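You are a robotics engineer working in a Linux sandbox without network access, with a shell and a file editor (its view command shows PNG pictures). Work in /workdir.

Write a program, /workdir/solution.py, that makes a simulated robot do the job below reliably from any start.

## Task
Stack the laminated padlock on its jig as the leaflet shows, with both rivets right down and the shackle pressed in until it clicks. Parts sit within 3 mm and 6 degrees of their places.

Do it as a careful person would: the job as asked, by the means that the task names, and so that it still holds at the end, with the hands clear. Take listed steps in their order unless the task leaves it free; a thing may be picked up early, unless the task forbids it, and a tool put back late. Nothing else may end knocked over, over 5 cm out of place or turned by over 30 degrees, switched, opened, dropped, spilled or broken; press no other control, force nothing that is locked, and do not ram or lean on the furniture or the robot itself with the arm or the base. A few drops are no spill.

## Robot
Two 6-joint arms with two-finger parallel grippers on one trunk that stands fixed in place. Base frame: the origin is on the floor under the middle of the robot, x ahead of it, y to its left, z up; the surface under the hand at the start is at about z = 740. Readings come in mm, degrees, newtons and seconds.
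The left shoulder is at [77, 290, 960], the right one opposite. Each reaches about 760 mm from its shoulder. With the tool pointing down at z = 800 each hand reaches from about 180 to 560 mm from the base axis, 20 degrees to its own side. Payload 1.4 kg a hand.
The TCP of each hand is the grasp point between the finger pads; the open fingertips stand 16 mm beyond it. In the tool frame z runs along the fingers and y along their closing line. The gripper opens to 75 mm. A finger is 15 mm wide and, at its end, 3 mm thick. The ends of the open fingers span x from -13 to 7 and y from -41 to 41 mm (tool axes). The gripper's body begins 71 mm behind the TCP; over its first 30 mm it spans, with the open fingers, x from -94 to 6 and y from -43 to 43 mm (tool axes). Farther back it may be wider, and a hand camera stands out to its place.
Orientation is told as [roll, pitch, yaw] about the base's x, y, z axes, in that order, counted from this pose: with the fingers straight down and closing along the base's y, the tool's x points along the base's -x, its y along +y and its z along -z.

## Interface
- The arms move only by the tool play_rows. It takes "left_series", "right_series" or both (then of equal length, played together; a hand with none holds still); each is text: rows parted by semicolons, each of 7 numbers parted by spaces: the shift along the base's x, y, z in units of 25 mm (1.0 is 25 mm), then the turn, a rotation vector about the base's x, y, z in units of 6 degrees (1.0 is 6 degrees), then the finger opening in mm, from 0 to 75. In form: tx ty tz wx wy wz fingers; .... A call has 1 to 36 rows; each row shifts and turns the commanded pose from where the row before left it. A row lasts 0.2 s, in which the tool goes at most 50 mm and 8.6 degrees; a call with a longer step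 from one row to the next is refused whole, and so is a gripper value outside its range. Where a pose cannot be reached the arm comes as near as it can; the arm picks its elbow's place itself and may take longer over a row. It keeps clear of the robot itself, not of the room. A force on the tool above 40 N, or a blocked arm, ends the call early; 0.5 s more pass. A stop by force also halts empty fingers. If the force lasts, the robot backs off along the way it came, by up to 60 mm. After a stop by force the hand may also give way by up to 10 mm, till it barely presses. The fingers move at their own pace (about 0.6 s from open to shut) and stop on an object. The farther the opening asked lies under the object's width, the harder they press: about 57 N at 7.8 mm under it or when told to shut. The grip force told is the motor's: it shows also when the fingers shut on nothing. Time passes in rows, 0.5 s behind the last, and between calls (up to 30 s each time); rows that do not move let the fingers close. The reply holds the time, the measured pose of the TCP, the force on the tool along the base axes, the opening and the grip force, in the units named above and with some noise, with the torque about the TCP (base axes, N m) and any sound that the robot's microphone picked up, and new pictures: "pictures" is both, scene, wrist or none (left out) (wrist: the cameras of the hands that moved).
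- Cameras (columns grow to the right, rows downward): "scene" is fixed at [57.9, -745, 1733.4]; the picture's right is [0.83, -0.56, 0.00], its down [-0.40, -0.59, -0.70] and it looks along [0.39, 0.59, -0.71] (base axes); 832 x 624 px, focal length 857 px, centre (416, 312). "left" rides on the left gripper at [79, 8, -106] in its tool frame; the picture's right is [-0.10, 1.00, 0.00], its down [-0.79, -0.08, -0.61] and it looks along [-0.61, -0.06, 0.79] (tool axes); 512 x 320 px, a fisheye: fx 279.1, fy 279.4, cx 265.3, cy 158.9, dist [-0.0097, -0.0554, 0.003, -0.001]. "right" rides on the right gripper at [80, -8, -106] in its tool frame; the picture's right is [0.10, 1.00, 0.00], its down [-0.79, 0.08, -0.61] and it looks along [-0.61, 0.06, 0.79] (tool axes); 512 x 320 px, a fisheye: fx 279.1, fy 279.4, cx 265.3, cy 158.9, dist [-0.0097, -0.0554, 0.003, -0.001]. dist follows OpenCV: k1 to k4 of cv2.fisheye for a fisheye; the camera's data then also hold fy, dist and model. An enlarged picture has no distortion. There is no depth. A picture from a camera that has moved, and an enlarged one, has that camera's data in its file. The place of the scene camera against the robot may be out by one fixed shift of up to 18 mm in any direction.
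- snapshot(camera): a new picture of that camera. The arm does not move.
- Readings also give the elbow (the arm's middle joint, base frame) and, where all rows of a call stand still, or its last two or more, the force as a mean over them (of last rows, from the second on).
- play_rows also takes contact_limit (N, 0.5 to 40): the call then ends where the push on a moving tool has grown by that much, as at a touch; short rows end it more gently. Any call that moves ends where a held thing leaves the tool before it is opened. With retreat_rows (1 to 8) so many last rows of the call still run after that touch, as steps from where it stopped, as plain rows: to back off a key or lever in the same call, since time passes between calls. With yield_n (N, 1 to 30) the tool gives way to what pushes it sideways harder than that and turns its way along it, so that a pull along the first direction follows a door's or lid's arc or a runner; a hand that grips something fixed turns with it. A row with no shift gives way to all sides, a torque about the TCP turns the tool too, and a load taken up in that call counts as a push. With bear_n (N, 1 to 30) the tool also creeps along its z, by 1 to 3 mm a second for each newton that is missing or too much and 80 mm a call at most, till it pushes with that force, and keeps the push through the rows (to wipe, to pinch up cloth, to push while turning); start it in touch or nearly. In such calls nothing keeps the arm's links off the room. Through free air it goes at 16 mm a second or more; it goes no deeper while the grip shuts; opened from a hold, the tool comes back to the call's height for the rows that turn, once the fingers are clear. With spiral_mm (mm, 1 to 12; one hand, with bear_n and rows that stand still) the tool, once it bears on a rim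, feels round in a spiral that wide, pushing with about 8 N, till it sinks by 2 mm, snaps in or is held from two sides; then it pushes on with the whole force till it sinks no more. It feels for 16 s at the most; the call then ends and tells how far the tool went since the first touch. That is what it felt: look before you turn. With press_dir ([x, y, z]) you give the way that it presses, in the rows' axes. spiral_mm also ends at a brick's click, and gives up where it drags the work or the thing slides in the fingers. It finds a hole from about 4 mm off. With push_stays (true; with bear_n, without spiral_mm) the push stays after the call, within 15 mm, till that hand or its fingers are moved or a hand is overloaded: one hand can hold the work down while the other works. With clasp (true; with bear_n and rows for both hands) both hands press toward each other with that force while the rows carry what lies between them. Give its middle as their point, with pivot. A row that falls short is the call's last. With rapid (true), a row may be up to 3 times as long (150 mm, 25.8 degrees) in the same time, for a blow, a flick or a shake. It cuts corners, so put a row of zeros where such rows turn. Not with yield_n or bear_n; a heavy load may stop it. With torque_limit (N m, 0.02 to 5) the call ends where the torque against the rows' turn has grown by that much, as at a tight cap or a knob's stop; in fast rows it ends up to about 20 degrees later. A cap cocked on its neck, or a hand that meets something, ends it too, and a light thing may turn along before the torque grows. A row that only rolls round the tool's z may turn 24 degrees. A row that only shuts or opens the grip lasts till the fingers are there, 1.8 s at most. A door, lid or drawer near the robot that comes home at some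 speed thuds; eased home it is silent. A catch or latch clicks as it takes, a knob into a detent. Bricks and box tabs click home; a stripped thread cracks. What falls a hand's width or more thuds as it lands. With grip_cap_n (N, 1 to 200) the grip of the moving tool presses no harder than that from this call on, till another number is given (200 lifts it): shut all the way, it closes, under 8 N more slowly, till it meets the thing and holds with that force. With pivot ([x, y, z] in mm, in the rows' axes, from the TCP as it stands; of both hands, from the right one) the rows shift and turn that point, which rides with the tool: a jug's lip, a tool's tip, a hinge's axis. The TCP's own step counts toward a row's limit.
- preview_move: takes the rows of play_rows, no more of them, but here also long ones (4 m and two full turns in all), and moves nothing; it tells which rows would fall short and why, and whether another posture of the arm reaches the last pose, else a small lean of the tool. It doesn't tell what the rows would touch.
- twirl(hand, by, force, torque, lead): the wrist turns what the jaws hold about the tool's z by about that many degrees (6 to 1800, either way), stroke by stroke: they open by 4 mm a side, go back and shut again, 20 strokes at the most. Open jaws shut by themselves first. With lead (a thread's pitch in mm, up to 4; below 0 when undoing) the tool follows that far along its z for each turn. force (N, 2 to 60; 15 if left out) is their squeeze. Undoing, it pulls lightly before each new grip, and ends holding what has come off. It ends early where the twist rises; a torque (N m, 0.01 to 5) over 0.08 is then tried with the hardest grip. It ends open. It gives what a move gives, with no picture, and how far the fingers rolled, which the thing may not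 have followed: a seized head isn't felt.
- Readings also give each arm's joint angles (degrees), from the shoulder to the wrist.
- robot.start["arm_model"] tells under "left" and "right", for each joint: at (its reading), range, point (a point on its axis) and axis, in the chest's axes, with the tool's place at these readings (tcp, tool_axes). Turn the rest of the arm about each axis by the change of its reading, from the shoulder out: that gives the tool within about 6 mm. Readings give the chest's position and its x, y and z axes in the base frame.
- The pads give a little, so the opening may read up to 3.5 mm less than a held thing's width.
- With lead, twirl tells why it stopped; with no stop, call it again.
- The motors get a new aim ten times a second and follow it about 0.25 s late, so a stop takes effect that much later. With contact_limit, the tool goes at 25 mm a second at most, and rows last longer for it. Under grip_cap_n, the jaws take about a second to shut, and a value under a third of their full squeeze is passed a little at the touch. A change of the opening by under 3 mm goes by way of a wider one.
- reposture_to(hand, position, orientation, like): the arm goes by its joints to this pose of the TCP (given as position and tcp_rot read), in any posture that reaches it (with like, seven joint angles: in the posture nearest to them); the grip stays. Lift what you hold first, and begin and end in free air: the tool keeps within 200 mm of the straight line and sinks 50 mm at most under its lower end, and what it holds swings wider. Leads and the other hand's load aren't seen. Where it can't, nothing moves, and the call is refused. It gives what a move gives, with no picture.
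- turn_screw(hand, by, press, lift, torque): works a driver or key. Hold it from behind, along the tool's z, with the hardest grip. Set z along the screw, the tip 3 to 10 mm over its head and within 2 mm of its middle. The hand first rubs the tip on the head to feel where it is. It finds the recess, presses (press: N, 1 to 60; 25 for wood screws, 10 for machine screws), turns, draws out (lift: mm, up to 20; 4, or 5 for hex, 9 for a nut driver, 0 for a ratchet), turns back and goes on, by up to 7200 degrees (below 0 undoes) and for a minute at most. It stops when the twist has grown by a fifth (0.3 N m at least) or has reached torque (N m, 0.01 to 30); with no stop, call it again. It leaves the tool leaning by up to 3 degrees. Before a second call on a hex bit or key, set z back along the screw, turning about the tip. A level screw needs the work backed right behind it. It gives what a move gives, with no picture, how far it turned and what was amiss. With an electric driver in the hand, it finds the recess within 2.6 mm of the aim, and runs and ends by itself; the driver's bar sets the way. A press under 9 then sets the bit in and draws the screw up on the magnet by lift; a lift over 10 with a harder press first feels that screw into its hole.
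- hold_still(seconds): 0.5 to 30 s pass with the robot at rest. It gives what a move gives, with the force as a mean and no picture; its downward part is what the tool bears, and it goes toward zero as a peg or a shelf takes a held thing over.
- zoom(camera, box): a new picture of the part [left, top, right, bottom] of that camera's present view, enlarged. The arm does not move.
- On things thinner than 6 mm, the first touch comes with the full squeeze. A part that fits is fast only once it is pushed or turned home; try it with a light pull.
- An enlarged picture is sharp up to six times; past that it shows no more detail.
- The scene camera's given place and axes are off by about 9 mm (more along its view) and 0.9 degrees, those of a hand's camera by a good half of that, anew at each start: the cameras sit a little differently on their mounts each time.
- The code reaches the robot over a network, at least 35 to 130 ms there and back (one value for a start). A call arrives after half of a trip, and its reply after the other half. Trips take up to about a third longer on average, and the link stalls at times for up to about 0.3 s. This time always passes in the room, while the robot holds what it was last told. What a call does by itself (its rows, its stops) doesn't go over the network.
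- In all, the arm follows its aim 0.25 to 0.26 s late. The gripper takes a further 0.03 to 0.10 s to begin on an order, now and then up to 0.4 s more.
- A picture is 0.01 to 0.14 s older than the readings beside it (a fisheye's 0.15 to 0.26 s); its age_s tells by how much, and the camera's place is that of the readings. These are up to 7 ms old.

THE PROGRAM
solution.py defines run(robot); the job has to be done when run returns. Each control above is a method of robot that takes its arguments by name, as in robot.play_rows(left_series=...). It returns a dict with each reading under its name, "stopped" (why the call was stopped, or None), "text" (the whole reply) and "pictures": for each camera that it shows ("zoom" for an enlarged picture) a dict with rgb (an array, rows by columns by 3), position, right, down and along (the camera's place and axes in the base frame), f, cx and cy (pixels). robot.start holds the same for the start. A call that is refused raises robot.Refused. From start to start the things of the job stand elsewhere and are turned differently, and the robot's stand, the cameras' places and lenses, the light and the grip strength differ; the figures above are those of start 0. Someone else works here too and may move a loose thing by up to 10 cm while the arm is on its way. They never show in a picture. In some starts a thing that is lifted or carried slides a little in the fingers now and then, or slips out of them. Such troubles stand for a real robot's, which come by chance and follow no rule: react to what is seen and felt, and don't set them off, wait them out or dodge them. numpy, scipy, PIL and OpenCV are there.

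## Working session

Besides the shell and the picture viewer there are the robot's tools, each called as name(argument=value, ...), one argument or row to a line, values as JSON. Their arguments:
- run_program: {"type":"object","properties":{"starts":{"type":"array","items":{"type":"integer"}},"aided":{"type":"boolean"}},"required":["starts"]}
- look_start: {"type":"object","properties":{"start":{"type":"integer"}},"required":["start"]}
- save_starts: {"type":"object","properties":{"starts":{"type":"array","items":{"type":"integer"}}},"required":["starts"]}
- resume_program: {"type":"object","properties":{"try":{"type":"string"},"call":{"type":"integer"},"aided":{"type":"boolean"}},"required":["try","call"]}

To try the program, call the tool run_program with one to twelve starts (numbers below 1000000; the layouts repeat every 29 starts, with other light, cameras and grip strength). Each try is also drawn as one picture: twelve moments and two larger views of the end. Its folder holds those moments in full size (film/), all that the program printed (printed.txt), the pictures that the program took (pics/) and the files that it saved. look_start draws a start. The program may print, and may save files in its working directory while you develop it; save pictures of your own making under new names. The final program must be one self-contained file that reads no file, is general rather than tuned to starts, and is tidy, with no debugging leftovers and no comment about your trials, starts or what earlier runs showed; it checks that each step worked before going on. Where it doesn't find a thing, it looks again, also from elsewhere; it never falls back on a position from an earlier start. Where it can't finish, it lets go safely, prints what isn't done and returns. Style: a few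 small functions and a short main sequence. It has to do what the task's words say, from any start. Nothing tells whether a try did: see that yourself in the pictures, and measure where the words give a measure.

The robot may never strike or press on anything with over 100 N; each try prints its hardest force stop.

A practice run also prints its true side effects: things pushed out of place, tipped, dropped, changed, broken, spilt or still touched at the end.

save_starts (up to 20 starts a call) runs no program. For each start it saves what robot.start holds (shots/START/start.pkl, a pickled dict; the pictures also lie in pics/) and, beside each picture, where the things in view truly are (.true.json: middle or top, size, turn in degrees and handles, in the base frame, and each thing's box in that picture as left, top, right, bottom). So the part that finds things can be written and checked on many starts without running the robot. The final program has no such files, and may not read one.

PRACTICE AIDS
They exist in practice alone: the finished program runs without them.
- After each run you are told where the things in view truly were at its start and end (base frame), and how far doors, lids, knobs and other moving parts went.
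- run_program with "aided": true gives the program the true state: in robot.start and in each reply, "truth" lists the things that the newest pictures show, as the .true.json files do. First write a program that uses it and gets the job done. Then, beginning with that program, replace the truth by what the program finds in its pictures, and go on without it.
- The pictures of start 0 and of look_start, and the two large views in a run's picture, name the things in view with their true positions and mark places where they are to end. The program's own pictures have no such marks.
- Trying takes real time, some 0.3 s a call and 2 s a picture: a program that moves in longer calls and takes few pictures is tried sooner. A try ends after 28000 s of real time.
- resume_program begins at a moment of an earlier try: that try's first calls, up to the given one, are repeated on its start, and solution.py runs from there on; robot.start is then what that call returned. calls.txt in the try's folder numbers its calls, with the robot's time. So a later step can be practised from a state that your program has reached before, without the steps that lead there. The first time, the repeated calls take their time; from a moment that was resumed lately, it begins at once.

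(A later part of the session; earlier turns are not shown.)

```bash
cd /workdir && cat dev/p4_hand.py
```

```text
# ---------------------------------------------------------------- the arms

class Hand:
    """One arm. The motors tell the pose read, which is off by error; aim is the pose last commanded, which they miss by drift.

    part is what the fingers hold, hold its pose in the tool's axes, taken that pose as it was gripped,
    source where it came from, and tries how often it may yet be taken to its seat with this grasp."""

    def __init__(self, robot, side):
        self.robot, self.side, self.model = robot, side, robot.start['arm_model'][side]
        self.lens, self.sign = robot.start['pictures'][side], 1 if side == 'left' else -1
        self.grip, self.heard, self.tries = 75, '', 0
        self.part = self.hold = self.taken = self.source = None
        self.error, self.drift, self.skew, self.twist, self.fixes = np.zeros(6), np.zeros(6), pose(), 0, []
        self.note(robot.start)
        self.aim = self.located_at = self.read
        self.mount = inv(self.read) @ camera_of(self.lens)

    @property
    def T(self):
        return moved(self.read, self.error_at(self.read))

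    def error_at(self, read):
        """The error last found, carried over to another place: the room may be turned by twist against the arm."""
        x, y = read[:2, 3] - self.located_at[:2, 3]
        return self.error + [-self.twist * y, self.twist * x, 0, 0, 0, 0]

    def reading_at(self, T):
        return moved(T, -self.error_at(moved(T, -self.error)))

    def note(self, reply):
        self.reply, self.opening = reply, reply[self.side + '_opening']
        self.joints = np.array(reply[self.side + '_joint angles'], float)
        self.read = pose(reply[self.side + '_position'], turn('xyz', reply[self.side + '_tcp_rot']) @ DOWN)
        self.heard += str(reply.get('heard', ''))
        self.carry()

    def carry(self):
        if self.part:
            self.part.T = self.T @ self.hold

    def chain(self, joints):
        """The tool's pose at these joint angles, and its Jacobian in mm and degrees."""
        model, T, axes = self.model, pose(self.reply['chest position']), []
        for i in JOINTS:
            axis, point = unit(np.array(model['axis'][i], float)), np.array(model['point'][i], float)
            axes.append((T[:3, :3] @ axis, apply(T, point)))
            R = Rot.from_rotvec(axis * (joints[i] - model['at'][i]), degrees=True).as_matrix()
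            T = T @ pose(point - R @ point, R)
        T = T @ pose(model['tcp'], Rot.from_matrix(np.transpose(model['tool_axes'])).as_matrix())
        return T, np.array([[*np.radians(np.cross(axis, T[:3, 3] - point)), *axis] for axis, point in axes]).T

    def bend(self, goal):
        """How far the elbow is bent at that pose; 0 if the arm does not get there with its joints off their limits."""
        goal, joints = self.reading_at(goal), np.array(self.model['at'], float)
        low, high = (np.array(self.model['range'], float) + [4, -4])[JOINTS].T
        low[2] = 15
        for _ in range(16):
            T, J = self.chain(joints)
            if norm(offset(T, goal)) < .2:
                return joints[3]
            joints[JOINTS] = np.clip(joints[JOINTS] + np.clip(np.linalg.solve(J, offset(T, goal)), -20, 20), low, high)
        return 0

    def strain(self, goal):
        """A cost that grows as the arm nears full stretch, where it no longer follows well."""
        bend = self.bend(goal)
        return max(0, 57 - bend) / 5 + max(0, 42 - bend) if bend > 24 else np.inf

    def play(self, poses, **options):
        rows = []
        for T in poses:
            rows.append(' '.join(f'{v:.5f}' for v in [*offset(self.aim, T) / ROW_UNITS, self.grip]))
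            self.aim = T
        self.note(self.robot.play_rows(**{self.side + '_series': ';'.join(rows)}, **options))
        log('  play', self.side[0], len(rows), 'read-aim', offset(self.aim, self.read), 'F', np.array(self.reply[self.side + '_wrist_force']), 'open', self.opening, self.reply['stopped'] or '', sound(self.reply))  #D
        if self.reply['stopped'] or 'out of reach' in self.reply['text']:
            self.aim, self.drift = self.read, np.zeros(6)
            raise Trouble(self.reply['stopped'] or f'the {self.side} arm fell short')

    def path(self, corners, pace):
        """Poses a row apart on straight lines through the corners."""
        poses = [self.aim]
        for corner in corners:
            start, step = poses[-1], offset(poses[-1], corner)
            n = int(max(norm(step[:3]) / pace, norm(step[3:]) / 5)) + 1
            poses += [moved(start, step * (k + 1) / n) for k in range(n)]
        return poses[1:] + poses[-1:]

    def aim_for(self, goal, start):
        """The command that brings the tool from start to goal against its joints' friction."""
        J = self.chain(self.joints)[1]
        return moved(self.reading_at(goal), self.drift + J @ (FRICTION * np.tanh(np.linalg.solve(J, offset(start, goal)) / SLACK)))

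    def go(self, *goals, pace=25., free=True):
        """Moves through the goals; what it misses the last by in free air is made up for from then on."""
        poses = self.path([self.aim_for(goal, start) for start, goal in zip((self.T, *goals), goals)], pace)
        for k in range(0, len(poses), 36):
            self.play(poses[k:k + 36])
        self.drift = np.clip(self.drift + .3 * free * offset(self.T, goals[-1]), -DRIFT, DRIFT)

    def miss(self, goal):
        return norm(offset(self.T, goal) * WEIGHTS)

    def settle(self, goal, within):
        """Moves to a goal nearby and corrects till the readings are within so many mm of it.

        The last corrections fall mostly to the wrist, which sticks less than shoulder and elbow."""
        for k in range(5):
            if self.miss(goal) < within:
                break
            J, miss = self.chain(self.joints)[1], offset(self.T, goal)
            A, sticky = J * WEIGHTS[:, None], STICKY / (1 + self.miss(goal) ** 2 / 4) * (norm(miss[3:]) < 2.5)
            self.go(moved(self.T, J @ np.linalg.solve(A.T @ A + np.diag(sticky), A.T @ (miss * WEIGHTS))), pace=12.)
        log(' settle', k, offset(goal, self.T), 'drift', self.drift)  #D

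    def fingers_to(self, opening):
        self.grip = opening
        self.play([self.aim] * 3)

    def shift(self, step, about):
        """Adds a step, made about that pose, to the command."""
        self.play([moved(about, step) @ inv(about) @ self.aim] * 2)

    def box_for(self, points):
        """The part of the fisheye picture that holds these points of the room."""
        points = apply(inv(self.T @ self.skew @ self.mount), points)
        radial = norm(points[:, :2], axis=1, keepdims=True) + 1e-9
        angle = np.minimum(np.arctan2(radial, points[:, 2:]), 1.1)
        bent = angle * np.polyval([*self.lens['dist'][::-1], 1], angle ** 2)
        uv = np.clip(self.lens['f'] * bent * points[:, :2] / radial + [self.lens['cx'], self.lens['cy']], 0, [512, 320])
        middle, half = (uv.min(0) + uv.max(0)) / 2, np.maximum(np.ptp(uv, axis=0) / 2, 40)
        return [int(v) for v in np.r_[np.maximum(middle - half, 0), np.minimum(middle + half, [512, 320])]]

    def look(self, points):
        """An enlarged view of these points of the room."""
        view = View(self.robot.zoom(camera=self.side, box=self.box_for(points))['pictures']['zoom'])
        self.read = moved(self.read, np.r_[view.T[:3, 3] - (self.read @ self.mount)[:3, 3], 0, 0, 0])
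        self.carry()
        view.T = self.T @ self.skew @ inv(self.read) @ view.T
        return view.past([solid.at(self.T) for solid in gripper_solids(self.opening)], 1.)

    def calibrate(self):
        """Finds how the camera sits on the gripper from a view of the open fingers."""
        for _ in range(3):
            view = self.look(apply(self.T, [(6, y, z) for y in (-65, 65) for z in (-30, 30)]))
            view.blockers = []
            T, quality = seek(view, fingers(75), self.T, [7, 7, 7, .35, .35, .35], 8)
            show(view, [(fingers(75), T)], 'self %.2f' % quality, between(self.T, T))  #D
            if quality > .55:
                self.skew = inv(T) @ self.T @ self.skew
                return
            self.go(moved(self.T, np.array([10, 25 * self.sign, -10, 0, 0, 0])))
        raise Trouble(f'the {self.side} camera does not show its fingers')

    def correct(self, view, seen, true):
        """Takes in that what the view shows at the pose seen is at the pose true."""
        self.error, self.located_at = offset(self.read, true @ inv(seen) @ self.T), self.read
        self.fixes.append([*self.read[:2, 3], *self.error[:2]])
        x, y, dx, dy = (self.fixes - np.mean(self.fixes, 0)).T
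        self.twist = (x @ dy - y @ dx) / (x @ x + y @ y + 2500)
        view.T = true @ inv(seen) @ view.T
        self.carry()
```

```bash
cd /workdir && cat dev/p0_head.py dev/p1_geom.py dev/p2_fit.py
```

```text
import copy
import itertools

import cv2
import numpy as np
from numpy.linalg import inv, norm
from scipy.spatial import ConvexHull
from scipy.spatial.transform import Rotation as Rot


DOWN = np.diag([-1., 1, -1])
JOINTS = [0, 1, 3, 4, 5, 6]
ROW_UNITS = np.array([25., 25, 25, 6, 6, 6])

TABLE = 741.5
PEDESTAL, PIN_TIPS, RISER = 6.2, 41.2, 10.
RIVET_STANDS, SHACKLE_STAND = [(-50, -48), (-2, -48)], (36.4, 24.2)
STEEL = (129, 129, 127)


CERTAIN, SURE, FOUND, FAIR = .63, .55, .47, .42
LEVEL, ANY_WAY = [3, 3, .1, 0, 0, 6], [4, 4, 4, 10, 10, 10]
FRICTION = np.array([.06, .5, .26, .24, .18, .12])
DRIFT = np.array([10, 10, 12, 2, 2, 2])
STICKY = np.array([1, 6, 3, .3, .2, .03])
WEIGHTS = np.array([1, 1, .4, .4, .3, .5])
SLACK = np.array([.1, .15, .25, .25, .2, .1])


class Trouble(Exception):
    """Something that keeps a step from going on, but may be put right."""


class Failure(Exception):
    """Something that ends the job."""


def require(condition, trouble):
    if not condition:
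        raise Trouble(trouble)


# ---------------------------------------------------------------- geometry

def pose(p=(0, 0, 0), R=None):
    T = np.eye(4)
    T[:3, 3] = p
    if R is not None:
        T[:3, :3] = R
    return T


def turn(axis, degrees):
    return Rot.from_euler(axis, degrees, degrees=True).as_matrix()


def apply(T, P):
    return np.asarray(P, float) @ T[:3, :3].T + T[:3, 3]


def unit(v):
    return v / (np.linalg.norm(v, axis=-1, keepdims=True) + 1e-12)


def nudge(T, step):
    """T shifted (mm) and turned (degrees) about its own axes."""
    return T @ pose(step[:3], Rot.from_rotvec(step[3:], degrees=True).as_matrix())


def between(A, B):
    """The step that nudges A onto B."""
    D = inv(A) @ B
    return np.r_[D[:3, 3], Rot.from_matrix(D[:3, :3]).as_rotvec(degrees=True)]


def moved(T, step):
    """T shifted (mm) and turned (degrees) about the room's axes, through its own origin."""
    return pose(T[:3, 3] + step[:3], Rot.from_rotvec(step[3:], degrees=True).as_matrix() @ T[:3, :3])


def offset(A, B):
    """The step that moves A onto B."""
    return np.r_[B[:3, 3] - A[:3, 3], Rot.from_matrix(B[:3, :3] @ A[:3, :3].T).as_rotvec(degrees=True)]


def raised(T, height):
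    return pose((0, 0, height)) @ T


def tool_at(p, yaw=0., lean=0., roll=0.):
    """The tool at p, turned by yaw, its fingers leaning forward and sideways from straight down."""
    return pose(p, turn('z', yaw) @ turn('x', roll) @ turn('y', -lean) @ DOWN)


def sweep(A, B):
    """Poses of the tool on a straight line from A to B; it turns through yaw 0, as the wrist must."""
    a, b = [np.r_[T[:3, 3], Rot.from_matrix(T[:3, :3] @ DOWN).as_euler('yxz', degrees=True)] for T in (A, B)]
    return [pose(c[:3], turn('yxz', c[3:]) @ DOWN) for c in np.linspace(a, b, int(norm((b - a) * [1, 1, 0, 2, 2, 2]) / 25) + 2)]


def yaw_of(T):
    return np.degrees(np.arctan2(-T[0, 1], T[1, 1]))


def tilt_of(T):
    return np.degrees(np.arccos(min(1, abs(T[2, 2]))))


def angle_between(a, b):
    return np.degrees(np.arccos(np.clip(np.dot(a, b), -1, 1)))


def rectangle(hx, hy, corner=0., at=(0, 0)):
    """Outline of a rectangle, anticlockwise, with rounded corners."""
    arc = np.radians([0, 30, 60, 90] if corner else [0])
    return np.vstack([np.c_[sx * (hx - corner) + corner * np.cos(arc + k * np.pi / 2),
                            sy * (hy - corner) + corner * np.sin(arc + k * np.pi / 2)]
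                      for k, (sx, sy) in enumerate([(1, 1), (-1, 1), (-1, -1), (1, -1)])]) + at


def disc(r, at=(0, 0), n=12):
    a = np.arange(n) * 2 * np.pi / n
    return r * np.c_[np.cos(a), np.sin(a)] + at


def lifted(outline, z):
    return np.c_[outline, np.full(len(outline), float(z))]


class Solid:
    """A convex body, kept as its corners and its bounding planes."""

    def __init__(self, corners, planes=None):
        self.corners = np.asarray(corners, float)
        self.planes = np.unique(ConvexHull(corners).equations.round(6), axis=0) if planes is None else planes

    def at(self, T):
        return Solid(apply(T, self.corners), self.planes @ inv(T))

    def gap(self, P):
        return (P @ self.planes[:, :3].T + self.planes[:, 3]).max(1)

    def hides(self, eye, P, margin):
        """Which points lie behind the body, grown by margin, as seen from eye."""
        a = self.planes[:, :3] @ eye + self.planes[:, 3] - margin
        b = (P - eye) @ self.planes[:, :3].T
        t = -a / np.where(np.abs(b) < 1e-9, 1e-9, b)
        enter, leave = np.where(b < 0, t, 0).max(1), np.where(b < 0, np.inf, t).min(1)
        clear = 1 - (2 * max(margin, 0) + 1) / np.linalg.norm(P - eye, axis=1)
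        return (enter < leave) & (enter < clear)


def prism(outline, z0, z1):
    return Solid(np.vstack([lifted(outline, z0), lifted(outline, z1)]))


# Edge samples are rows of: point (3), direction (3), weight.

def lines(A, B, step=2., weight=1.):
    rows = [np.zeros((0, 7))]
    for a, b in zip(np.atleast_2d(A), np.atleast_2d(B)):
        n = int(np.linalg.norm(b - a) / step + .93) or 1
        P = a + (np.arange(n)[:, None] + .5) / n * (b - a)
        rows.append(np.c_[P, np.tile(unit(b - a), (n, 1)), np.full(n, weight)])
    return np.vstack(rows)


def loop(outline, z, step=2., weight=1.):
    P = lifted(outline, z)
    return lines(P, np.roll(P, -1, 0), step, weight)


def ring(r, at, z, n=16, weight=1.):
    u = disc(1, n=n)
    return np.c_[lifted(r * u + at, z), -u[:, 1], u[:, 0], np.zeros(n), np.full(n, weight)]


def facing(edges, eye):
    """Which samples of an anticlockwise level loop have their outer side toward eye."""
    sight = eye - edges[:, :3]
    return edges[:, 4] * sight[:, 0] - edges[:, 3] * sight[:, 1] > 0


def rod(axis, r, eye, weight=1.):
    """Both contours of a round bar along a row of points."""
    along = unit(np.gradient(axis, axis=0))
    side = unit(np.cross(along, axis - eye)) * r
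    return np.vstack([np.c_[axis + s * side, along, np.full(len(axis), weight)] for s in (1, -1)])


def upright(at, z0, z1, n):
    return np.linspace([*at, z0], [*at, z1], n)
# ---------------------------------------------------------------- fitting shapes to pictures

def camera_of(picture):
    axes = np.c_[picture['right'], picture['down'], picture['along']]
    return pose(picture['position'], Rot.from_matrix(axes).as_matrix())


def vivid(change):
    """A change of colour, with its hue weighted over its brightness."""
    return 2.65 * change - 1.65 * change.mean(-1, keepdims=True)


def grain_of(image):
    """For each pixel, the direction across its edge, as cosine and sine of the doubled angle; 0 where there is none."""
    dx, dy = [vivid(2 * change) for change in np.gradient(image, axis=(1, 0))]
    xx, yy, xy = (dx * dx).mean(2), (dy * dy).mean(2), (dx * dy).mean(2)
    return np.dstack([xx - yy, 2 * xy]) / (xx + yy + .1 ** 2)[..., None]


def doubled(normal):
    return np.c_[normal[:, 0] ** 2 - normal[:, 1] ** 2, 2 * normal.prod(1)]


def bands(grain, blur):
    return cv2.GaussianBlur(grain, (0, 0), blur) - .6 * cv2.GaussianBlur(grain, (0, 0), 3 * blur)


def peaks(response, count, apart=5):
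    """Flat indices of the highest local maxima of a map."""
    tops = np.flatnonzero(response == cv2.dilate(response, np.ones((apart, apart))))
    return tops[np.argsort(-response.flat[tops])[:count]]


class View:
    """An undistorted picture.

    T is the camera's pose, blockers are the solids in its way, in its own axes, and free the pixels whose edges count."""

    def __init__(self, picture):
        self.T = camera_of(picture)
        self.f, self.centre = picture['f'], np.array([picture['cx'], picture['cy']]) - .5
        self.rgb = np.asarray(picture['rgb'])[..., :3]
        self.size = np.array(self.rgb.shape[1::-1])
        self.image = cv2.GaussianBlur(np.log(self.rgb.astype(np.float32) + 25), (0, 0), .7)
        self.grain, self.free, self.blockers = grain_of(self.image), np.ones(self.rgb.shape[:2], np.float32), []

    def past(self, solids, margin):
        """The same view with more solids in its way."""
        view = copy.copy(self)
        view.blockers = self.blockers + [(solid.at(inv(self.T)), margin) for solid in solids]
        return view

    def without(self, shape):
        """The same view with the edges struck out that a shape in the room accounts for."""
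        view, edges = copy.copy(self), self.edges_of(shape, pose())
        view.free = self.free.copy()
        width = 2 + 1.2 * self.f / norm(edges[:, :3] - self.T[:3, 3], axis=1)
        for a, b, w in zip(*[self.pixels(edges[:, :3] + k * edges[:, 3:6]).round().astype(int).tolist() for k in (-1.2, 1.2)], width):
            cv2.line(view.free, a, b, 0, int(w))
        view.grain = self.grain * view.free[..., None]
        return view

    def pixels(self, P):
        C = apply(inv(self.T), P)
        return C[..., :2] / np.maximum(C[..., 2:], 1) * self.f + self.centre

    def sees(self, P):
        uv, C = self.pixels(P), apply(inv(self.T), P)
        ok = ((uv > 3) & (uv < self.size - 4)).all(1)
        for solid, margin in self.blockers:
            ok[ok] = ~solid.hides(np.zeros(3), C[ok], margin)
        return ok

    def shows(self, P):
        """Whether nearly all of these points are in sight, and finely enough to tell a shape by."""
        return self.sees(P).mean() > .8 and self.f > 2.3 * norm(P.mean(0) - self.T[:3, 3])

    def sample(self, uv, image=None):
        uv = uv.astype(np.float32)
        return cv2.remap(self.image if image is None else image, uv[..., 0], uv[..., 1],
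                         cv2.INTER_LINEAR, borderMode=cv2.BORDER_REPLICATE)

    def edges_of(self, shape, T):
        """The samples of a shape that this view can see."""
        edges = shape(apply(inv(T), self.T[:3, 3]))
        return edges[self.sees(apply(T, edges[:, :3]))]

    def project(self, edges, T):
        uv = self.pixels(apply(T, edges[:, :3]))
        along = unit(self.pixels(apply(T, edges[:, :3] + .1 * edges[:, 3:6])) - uv)
        return uv, along[:, ::-1] * [1, -1]

    def match(self, uv, normal, spread):
        """For each sample, the offset along its normal to the likeliest edge, and that edge's strength."""
        offsets = np.arange(-int(2.5 * spread) - 3, int(2.5 * spread) + 4.)
        grid = uv[:, None] + offsets[:, None] * normal[:, None]
        side = normal[:, None, ::-1] * [1.3, -1.3]
        colour = (self.sample(grid - side) + self.sample(grid) + self.sample(grid + side)) / 3
        g = np.sqrt((vivid(colour[:, 2:] - colour[:, :-2]) ** 2).mean(2))
        before, here, after = g[:, :-2], g[:, 1:-1], g[:, 2:]
        offsets = offsets[2:-2] + (after - before) / (2 * np.maximum(2 * here - before - after, 1e-6))
        strength = here ** 2 / (here ** 2 + .07 ** 2) * ((here >= before) & (here > after)) * self.sample(grid[:, 2:-2], self.free)
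        best = (strength * here ** .3 * np.exp(-.5 * np.clip(offsets / spread, -9, 9) ** 2)).argmax(1)
        rows = np.arange(len(uv))
        return np.clip(offsets[rows, best], -99, 99), strength[rows, best]


def guesses(view, shape, T, give, count):
    """Poses about T at which the shape's edges run along the grain of the picture."""
    edges = view.edges_of(shape, T)
    if len(edges) < 10:
        return []
    edges = edges[::len(edges) // 250 + 1]
    uv, normal = view.project(edges, T)
    grain = doubled(normal) * edges[:, 6:]
    flow = np.array([100 * (view.pixels(apply(nudge(T, step / 100), edges[:, :3])) - uv).ravel() for step in np.diag(give)])
    modes, sizes, _ = np.linalg.svd(flow, full_matrices=False)
    sizes = sizes / len(uv) ** .5
    found = [(0, k * modes[:, 2]) for k in np.linspace(-2.4, 2.4, 7)]
    for k, n, span, blur, keep in ((0, 41, 2.6, max(sizes * [.065, 0, .3, .6, 0, 0]), 2), (2, 11, .65, sizes[4] / 2, 1)):
        grid = np.stack(np.meshgrid(np.linspace(-span, span, n), np.linspace(-2.6, 2.6, n)), -1).reshape(-1, 2) @ modes[:, k:k + 2].T
        starts, found, image = found, [], bands(view.grain, np.clip(blur, 1.5, 7))
        for steps in (start + grid for _, start in starts):
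            response = (view.sample(uv + (steps @ flow).reshape(len(steps), -1, 2), image) * grain).sum((1, 2))
            response *= np.exp(-.02 * (steps ** 2).sum(1))
            found += [(response[i], steps[i]) for i in peaks(response.reshape(n, n), keep)]
    distinct = []
    for _, step in sorted(found, key=lambda guess: -guess[0]):
        if all(norm((step - other) @ modes * sizes) > 3 for other in distinct):
            distinct.append(step)
    return [nudge(T, step * give) for step in distinct[:count]]


def fit(view, shape, T, give, anchor):
    """Moves T till the shape's edges lie on edges of the picture; gives the pose and its score.

    give is how far each of its shifts (mm) and turns (degrees) may be from the anchor pose."""
    stiff = 1 / np.maximum(give, 1e-3) ** 2
    for spread in (6, 4, 3, 2, 1.5, 1, 1):
        edges = view.edges_of(shape, T)
        if len(edges) < 4:
            return T, 0.
        uv, normal = view.project(edges, T)
        gap, strength = view.match(uv, normal, spread)
        M = inv(view.T) @ T
        C = apply(M, edges[:, :3])
        push = np.c_[normal, -(normal * C[:, :2]).sum(1) / C[:, 2]] * view.f / C[:, 2:] @ M[:3, :3]
        J, step, away = np.c_[push, np.radians(np.cross(edges[:, :3], push))], np.zeros(6), between(anchor, T)
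        for scale in np.array([1.5, 1, .7, .5, .5]) * spread:
            trust = strength * edges[:, 6] / (1 + ((gap - J @ step) / scale) ** 2) ** 2 / (1 + .5 * spread ** 2)
            step = np.linalg.solve(J.T * trust @ J + np.diag(stiff), J.T @ (trust * gap) - stiff * away)
        T = nudge(T, step)
    return T, score(view, shape, T)


def score(view, shape, T):
    """The share of the shape's visible edges that lie on edges of the picture; those struck out count half."""
    edges = view.edges_of(shape, T)
    if not len(edges):
        return 0.
    uv, normal = view.project(edges, T)
    gap, strength = view.match(uv, normal, 1.)
    return edges[:, 6] @ (strength * np.exp(-.5 * (gap / .9) ** 2)) / (edges[:, 6] @ (1 + view.sample(uv[None], view.free)[0]) / 2 + 8)


def best(fits):
    return max(fits, key=lambda found: found[1], default=(None, 0.))


def leading(fits, count):
    return sorted(fits, key=lambda found: -found[1])[:count]


def seek(view, shape, T, give, count=4):
    """Like fit, for a shape that may lie farther from T than its edges lie from other edges."""
    give = np.asarray(give, float)
    return best(fit(view, shape, start, give, T) for start in [T, *guesses(view, shape, T, give, count)])
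```

```bash
cd /workdir && cat dev/p3_shapes.py dev/p5_spot.py
```

```text
# ---------------------------------------------------------------- what things look like
# A shape is a function that gives the edge samples which can be seen from a point, all in the thing's own axes.

def joined(*shapes):
    return lambda eye: np.vstack([np.zeros((0, 7))] + [shape(eye) if callable(shape) else shape for shape in shapes])


def placed(shape, T):
    def edges(eye):
        rows = shape(apply(inv(T), eye))
        return np.c_[apply(T, rows[:, :3]), rows[:, 3:6] @ T[:3, :3].T, rows[:, 6]]
    return edges


def behind(shape, solids, margin=-.4):
    def edges(eye):
        rows = shape(eye)
        for solid in solids:
            rows = rows[~solid.hides(eye, rows[:, :3], margin)]
        return rows
    return edges


def below(shape, z):
    def edges(eye):
        rows = shape(eye)
        return rows[rows[:, 2] < z]
    return edges


def front(edges):
    return lambda eye: edges[facing(edges, eye)]


def back(edges):
    return lambda eye: edges[~facing(edges, eye)]


def block(outline, z0, z1, step=2.):
    return joined(loop(outline, z1, step), front(loop(outline, z0, step)))


def shaft(r, at, z0, z1, n=10):
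    return lambda eye: rod(upright(at, z0, z1, n), r, eye)


def turned(profile, at=(0, 0), n=36):
    """Points all round a turned body with this profile of radii and heights."""
    return np.vstack([lifted(disc(r, at, n), z) for r, z in profile])


def contour(points, step=1.5, weight=1.):
    """The outline of the convex body that has these corners."""
    def edges(eye):
        sight = (points - eye) @ np.linalg.svd([points[0] - eye])[2].T
        corners = points[cv2.convexHull(np.float32(sight[:, 1:] / sight[:, :1]), returnPoints=False).ravel()]
        corners = np.vstack([corners, corners[0]])
        way = np.r_[0, norm(np.diff(corners, axis=0), axis=1).cumsum()]
        here, ahead = [np.c_[tuple(np.interp(np.arange(0, way[-1] - .5, step) + on, way, c) for c in corners.T)] for on in (0, .5)]
        return np.c_[(here + ahead) / 2, unit(ahead - here), np.full(len(here), weight)]
    return edges


def can(r, at, z0, z1):
    return joined(ring(r, at, z1, 20), front(ring(r, at, z0, 20)), shaft(r, at, z0 + 1, z1 - 1, 8))


def fingers(opening):
    def one(side):
        def line(a, b, n):
            a, b = [np.array([x, side * (opening / 2 + y), z]) for x, y, z in (a, b)]
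            return lines(a, b, norm(b - a) / n)
        return np.vstack([line((6, 2.99, 14.5), (6.2, 7.52, -11.4), 16), line((6.2, 7.52, -11.4), (6.5, 19.3, -40), 20),
                          line((6, 1.1, 16), (6, 2.1, 16), 3), line((4, 0, 15.8), (-4.5, 0, 15.8), 5),
                          line((-5.9, 0, 15.8), (-29.2, 0, -15), 24)])
    return joined(one(1), one(-1))


def finger_sections(opening, side):
    """Corners of the cuts through a finger, from its tip to the gripper's body."""
    cuts = [(16, -5.9, 3), (-12, -27, 7.6), (-41, -55, 19.6), (-64, -94, 27)]
    return np.array([[(x, side * (opening / 2 + y), z) for x in (6.2, far) for y in (0, thick)] for z, far, thick in cuts])


def gripper_solids(opening):
    cuts = [finger_sections(opening, side) for side in (1, -1)]
    return [Solid(np.vstack(cut[k:k + 2])) for cut in cuts for k in range(3)] + [prism(rectangle(50, 45, at=(-44, 0)), -101, -64)]


def gripper_cloud(opening):
    """Points all over the fingers, the gripper's body and its camera."""
    square = np.array(list(itertools.product(np.linspace(-1, 1, 6), repeat=2)))
    points = [lifted(square * (22, 30) + (79, 0), -84), lifted(square * (50, 45) + (-44, 0), -64)]
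    for side in (1, -1):
        cuts = finger_sections(opening, side)
        rails = np.vstack([np.linspace(a, b, 10) for a, b in zip(cuts, cuts[1:])])
        points.append(np.linspace(rails[:, :2], rails[:, 2:], 7).reshape(-1, 3))
    return np.vstack(points)


class Thing:
    """Something of known shape and colour, its y along its long side.

    T is its pose, stacked its shape on top of the stack, and lying its tilt when it has fallen over.
    necks are the places (point, direction, width) across which it can be gripped to be moved about.
    A score under faint means that it is not where it is expected."""

    def __init__(self, name, shape, solids, outline, top, colour, lying=0, necks=()):
        self.name, self.shape, self.solids, self.colour = name, shape, solids, np.log(np.add(colour, 25.))
        self.outline, self.top, self.lying, self.T, self.stacked = outline, top, lying, None, shape
        self.width, self.length = np.ptp(outline, axis=0)
        self.round, self.middle = self.length < self.width + .1, np.array([0, 0, top / 2])
        self.squat, self.faint = lying and top < self.width, .35 if self.round else .41
        self.necks = necks if lying else [((0, 0, 3.5), (0, 1, 0), self.width)]

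    def bodies(self):
        return [solid.at(self.T) for solid in self.solids]

    def corners(self, T=None):
        return apply(self.T if T is None else T, np.vstack([solid.corners for solid in self.solids]))

    def fallen(self, step):
        """The turns in which it may lie, about so many degrees apart; a flat thing may lean any way."""
        if self.lying:
            return list(turn('yz', list(itertools.product((self.lying, -self.lying)[:2 - self.round], range(0, 360, step)))))
        return list(turn('yxz', list(itertools.product(range(-72, 96, 3 * step), range(-48, 49, 2 * step), range(0, 180, step)))))

    def shown(self, R, eye):
        """The turn R, or for a flat thing its other side up if that faces eye; None if it is seen edge-on."""
        face = 1 if self.lying else R[:, 2] @ unit(eye)
        return R if face > .28 else R @ DOWN if face < -.28 else None

    def border(self):
        """Points just inside and just outside its top face."""
        rim = loop(self.outline, self.top, self.width / 4)
        out = np.cross(rim[:, 3:6], [0, 0, 1]) * np.clip(self.width / 14, 2, 7)
        return rim[:, :3] - out, rim[:, :3] + out


def board(name, hx, hy, thickness, colour, shapes=(), solids=()):
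    outline = rectangle(hx, hy)
    screws = [ring(3.5, at, .9, 12) for at in rectangle(hx - 6.8, hy - 6.8)]
    thing = Thing(name, joined(block(outline, -thickness, 0, 3.), *screws, *shapes),
                  [prism(outline, -thickness, 0), *solids], outline, 0, colour)
    thing.level = TABLE + thickness
    return thing


def make_jig():
    pedestal, pins = rectangle(15, 36), [(9.5, 25), (-9.5, -25)]
    shapes = [block(pedestal, 0, PEDESTAL), loop(rectangle(4.6, 31.3, at=(33.5, 0)), 0), *[shaft(2, at, 10, 38, 12) for at in pins]]
    return board('jig', 43.8, 57.8, 9.1, (85, 100, 115), shapes,
                 [prism(pedestal, 0, PEDESTAL), *[prism(disc(2, at, 6), 0, PIN_TIPS) for at in pins]])


def make_plate_tray():
    risers = [rectangle(10, 26.5, at=(x, y)) for x in (-64, 0, 64) for y in (-48, 48)]
    return board('plate tray', 97, 89, 6.4, (85, 66, 42), [], [prism(riser, 0, RISER) for riser in risers])


def make_parts_tray():
    blocks = [(rectangle(5.2, 8, at=(-49.5, 0)), 0, 9.6), (rectangle(9.9, 28, at=SHACKLE_STAND), 0, 22.1)]
    return board('parts tray', 80, 75, 6.5, (142, 111, 80), [block(*b) for b in blocks] + [can(6.24, at, 0, 14.3) for at in RIVET_STANDS],
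                 [prism(*b) for b in blocks] + [prism(disc(6.24, at), 0, 14.3) for at in RIVET_STANDS])


def make_plate(name, colour, *holes):
    outline = rectangle(16.5, 32, 7)
    layers = [front(loop(outline, z, 4., .3)) for z in (5 / 3, 10 / 3)]
    holes = joined(*[ring(2.43, at, 5, 12) for at in rectangle(9.5, 25)], *holes)
    plate = Thing(name, joined(block(outline, 0, 5), *layers, holes), [prism(outline, 0, 5)], outline, 5, colour)
    plate.stacked = joined(back(loop(outline, 5)), holes)
    return plate


def make_plates():
    legs = [ring(5.27, (0, y), 5, 20) for y in (-17, 17)]
    half = np.array([(7.5, 12.1), (5.3, 12.1), (5.3, 18), (2.6, 22.3), (-2.6, 22.3), (-5.3, 18), (-5.3, 12.1), (-7.5, 12.1)])
    return [make_plate('keyhole plate', (42, 72, 124), ring(5.33, (0, 0), 5, 20)),
            *[make_plate('core plate', STEEL, ring(8.45, (0, 0), 5, 28), *legs) for _ in range(3)],
            make_plate('latch plate', (131, 102, 39), loop(np.vstack([half, -half]), 5)),
            make_plate('shackle plate', (46, 46, 46), *legs)]


def make_cylinder():
    body, stem = [(7.3, 0), (7.9, .8), (7.9, 14.2), (7.3, 15)], [(2.45, 14), (2.45, 19.3), (2.03, 19.72)]
    solids = [Solid(turned(body, n=12)), Solid(turned(stem, n=8))]
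    shape = behind(joined(contour(turned(body)), contour(turned(stem), 1.2)), solids)
    return Thing('lock cylinder', shape, solids, disc(7.9), 15, (140, 109, 46), 90)


def make_bar():
    outline = rectangle(6.89, 11.46, 2.75)
    return Thing('locking bar', joined(block(outline, 0, 4.3, 1.2), ring(3.2, (0, 0), 4.3)), [prism(outline, 0, 4.3)], outline, 4.3, (146, 89, 48))


def make_rivet():
    shank, head = [(.4, 0), (1.92, 2.2), (1.92, 32)], [(3.6, 30), (4.1, 30.5), (4.1, 32.7), (3.08, 34)]
    solids = [Solid(turned(shank, n=8)), Solid(turned(head, n=12))]
    shape = behind(joined(contour(turned(shank), 1.2, .7), contour(turned(head), .8), ring(3.08, (0, 0), 34, 14)), solids)
    return Thing('rivet', shape, solids, disc(4.1), 34, STEEL, 86, [((0, 0, z), (0, 0, 1), 3.84) for z in (10, 20)])


def make_shackle():
    """Its long leg is at +y."""
    bow = np.array([(0, 17 * np.cos(a), 42.9 + 17 * np.sin(a)) for a in np.linspace(0, np.pi, 25)])
    axis = np.vstack([upright((0, 17), 3, 41, 20), bow, upright((0, -17), 41, 13.3, 15)])
    ball = 4.7 * np.vstack([np.eye(3), -np.eye(3), unit(np.array(list(itertools.product((-1, 1), repeat=3))))])
    knots = np.vstack([(0, 17, 4.7), bow[::6], (0, -17, 15)])
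    solids = [Solid(np.vstack([a + ball, b + ball])) for a, b in zip(knots, knots[1:])]
    ends = [below(contour(turned([(3.45, z), (4.66, z + 1.8), (4.66, 40)], (0, y)), .8, .6), z + 2) for y, z in ((17, 0), (-17, 10.3))]
    necks = [(axis[k], axis[k + 1] - axis[k - 1], 9.3) for k in (6, 14, 24, 28, 32, 36, 40, 51)]
    return Thing('shackle', joined(lambda eye: rod(axis, 4.66, eye), *ends), solids, rectangle(4.7, 21.7), 60, STEEL, 90, necks)


# ---------------------------------------------------------------- finding things

def bodies_of(things):
    return [body for thing in things for body in thing.bodies()]


def box_about(p, hx, hy):
    return lifted(rectangle(hx, hy, at=p[:2]), p[2])


def plan_about(middle, level, reach, pitch):
    """A level square grid of points."""
    steps = np.arange(-reach, reach, pitch)
    return np.dstack([*np.meshgrid(steps + middle[0], steps + middle[1]), np.full((len(steps),) * 2, level)])


def matches(plan, turns, maps, anchor, apart):
    """The peaks of the maps, one for each turn, and the poses there; anchor is the thing's point that lies on the plan."""
    which, response = np.argmax(maps, 0), np.max(maps, 0)
    found = [k for k in peaks(response, 6, apart) if response.flat[k] > .4 * response.max()]
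    return [(pose(plan.reshape(-1, 3)[k], turns[which.flat[k]]) @ pose(-np.array(anchor)), response.flat[k]) for k in found]


def colour_matches(view, thing, level, middle, reach):
    """Level poses within reach of middle at which the thing's top face stands out by its colour."""
    pitch = np.clip(thing.width / 14, 1.5, 3)
    plan = plan_about(middle, level + thing.top, reach, pitch)
    n, shade = len(plan), view.sample(view.pixels(plan)) - thing.colour
    grey = shade.mean(2, keepdims=True)
    unlike = ((shade - grey) ** 2).sum(2) / (.12 + .2 * thing.colour.std()) ** 2 + (grey[..., 0] / .33) ** 2
    like = np.float32(np.where(view.sees(plan.reshape(-1, 3)).reshape(n, n), np.exp(-.5 * unlike), .15))
    turns, maps = [turn('z', yaw) for yaw in ([0] if thing.round else range(-85, 91, 5))], []
    for R in turns:
        shifts = np.round(np.array(thing.border()) @ R.T / pitch).astype(int)
        pad = np.abs(shifts).max()
        padded = np.pad(like, pad, constant_values=.15)
        inside, outside = [sum(padded[pad + y:, pad + x:][:n, :n] for x, y, _ in shift) / len(shift) for shift in shifts]
        maps.append(inside - outside)
    return matches(plan, turns, maps, (0, 0, thing.top), 9)


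def outline_matches(view, part, level, middle, reach, turns):
    """Poses within reach of middle, in one of these turns, at which the part's edges run along edges of the picture."""
    pitch, eye = .5 + part.length / 64, view.T[:3, 3] - [*middle[:2], level]
    plan = plan_about(middle, level, reach + .5 * max(part.top, part.length), pitch)
    uv = view.pixels(plan)
    seen = view.sample(uv, view.free) * view.sees(plan.reshape(-1, 3)).reshape(uv.shape[:2])
    grain = bands(grain_of(view.sample(uv)) * seen[..., None], 1.3)
    turns, maps = [R for R in (part.shown(R, eye) for R in turns) if R is not None], []
    for R in turns:
        edges = placed(part.shape, pose(-R @ part.middle, R))(eye)
        here, ahead = [(P - (P - eye) * P[:, 2:] / (P[:, 2:] - eye[2]))[:, :2] for P in (edges[:, :3], edges[:, :3] + .1 * edges[:, 3:6])]
        cells = np.round(here[:, ::-1] / pitch).astype(int)
        half = np.abs(cells).max(0)
        stencil = np.zeros((*(2 * half + 1), 2), np.float32)
        np.add.at(stencil, tuple((cells + half).T), -doubled(unit(ahead - here)) * edges[:, 6:])
        maps.append(sum(cv2.filter2D(grain[..., k], -1, stencil[..., k], borderType=cv2.BORDER_CONSTANT) for k in (0, 1)) / edges[:, 6].sum())
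    return matches(plan, turns, maps, part.middle, 13)


def landed(view, part, T, solids):
    """T slid along the line of sight till the part's lowest side lies on what is under it."""
    middle, corners = apply(T, part.middle), part.corners(T)
    base, sight = corners[:, 2].min(), view.T[:3, 3] - middle
    foot = [*corners[corners[:, 2] < base + .7, :2].mean(0), base + .1]
    shifts = np.outer(TABLE + np.arange(0, 50, .2) - base, sight / sight[2])
    free = view.sees(middle + shifts)
    for solid in solids:
        free &= solid.gap(foot + shifts) > 0
    return pose(shifts[free.argmax()]) @ T


def seek_part(view, part, T, give, count, R=np.eye(3)):
    """Like seek, with give about level axes through the part's middle; it starts turned by R about these."""
    level = pose(apply(T, part.middle))
    own = pose(R=R) @ inv(level) @ T
    found, quality = seek(view, placed(part.shape, own), level, give, count)
    return found @ own, quality


def seek_loose(view, part, T, give, count, R=np.eye(3)):
    """Like seek_part; a flat part seen edge-on does not count, since any straight line would pass for it."""
    T, quality = seek_part(view, part, T, give, count, R)
    return T, quality * (part.shown(T[:3, :3], view.T[:3, 3] - T[:3, 3]) is not None)


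def sightings(view, part, middle, reach, solids):
    """The likeliest poses of a part that lies loose within reach of middle: first upright, then fallen.

    Plates differ mainly in colour, so their outline alone is sought only once all have been told apart."""
    def likeliest(found, give):
        fits = [seek_loose(view, part, landed(view, part, T, solids), give, 2) for T, _ in found]
        log('  sightings', [(apply(T, part.middle).round().tolist(), round(float(q), 2)) for T, q in fits])  #D
        return [T for T, quality in leading(fits, 3) if quality > .15]

    if part.top < 20:
        yield from likeliest(colour_matches(view, part, TABLE + 12, middle, reach), LEVEL)
    if part.lying or part.T is not None:
        tiles = [middle[:2] + np.multiply(at, reach / 1.5) for at in itertools.product((-1, 0, 1), repeat=2)]
        found = [match for tile in tiles for match in outline_matches(view, part, TABLE + 18, tile, reach / 3, part.fallen(6))[:3 if part.lying else 6]]
        yield from likeliest(found, LEVEL if part.lying else ANY_WAY)


def scrutinise(view, part, T, solids):
    """The pose of a loose part near T; a squat one may stand or lie any way. It counts as tilted only if that fits clearly better."""
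    turns = [R @ T[:3, :3].T for R in [np.eye(3), *part.fallen(20)]] if part.squat else [np.eye(3)]
    plain = best(seek_loose(view, part, T, LEVEL, 2, R) for R in turns)
    free = best(seek_loose(view, part, plain[0], ANY_WAY, 2, turn('xy', tilt)) for tilt in [(0, 0), *disc(22, n=6)])
    borne = seek_loose(view, part, landed(view, part, free[0], solids), [1, 1, .1, 2, 2, 2], 0)
    log('  scrutinise', part.name, '%.2f' % plain[1], apply(plain[0], part.middle), 'borne %.2f' % borne[1], apply(borne[0], part.middle), '%.0f' % tilt_of(borne[0]), 'free %.2f' % free[1], apply(free[0], part.middle), '%.0f' % tilt_of(free[0]))  #D
    sunk = borne[0][2, 3] - free[0][2, 3]
    return best([plain, (borne[0], borne[1] - .04), (borne[0] if sunk > 0 else free[0], (free[1] - .1) * (sunk < 4))])
```

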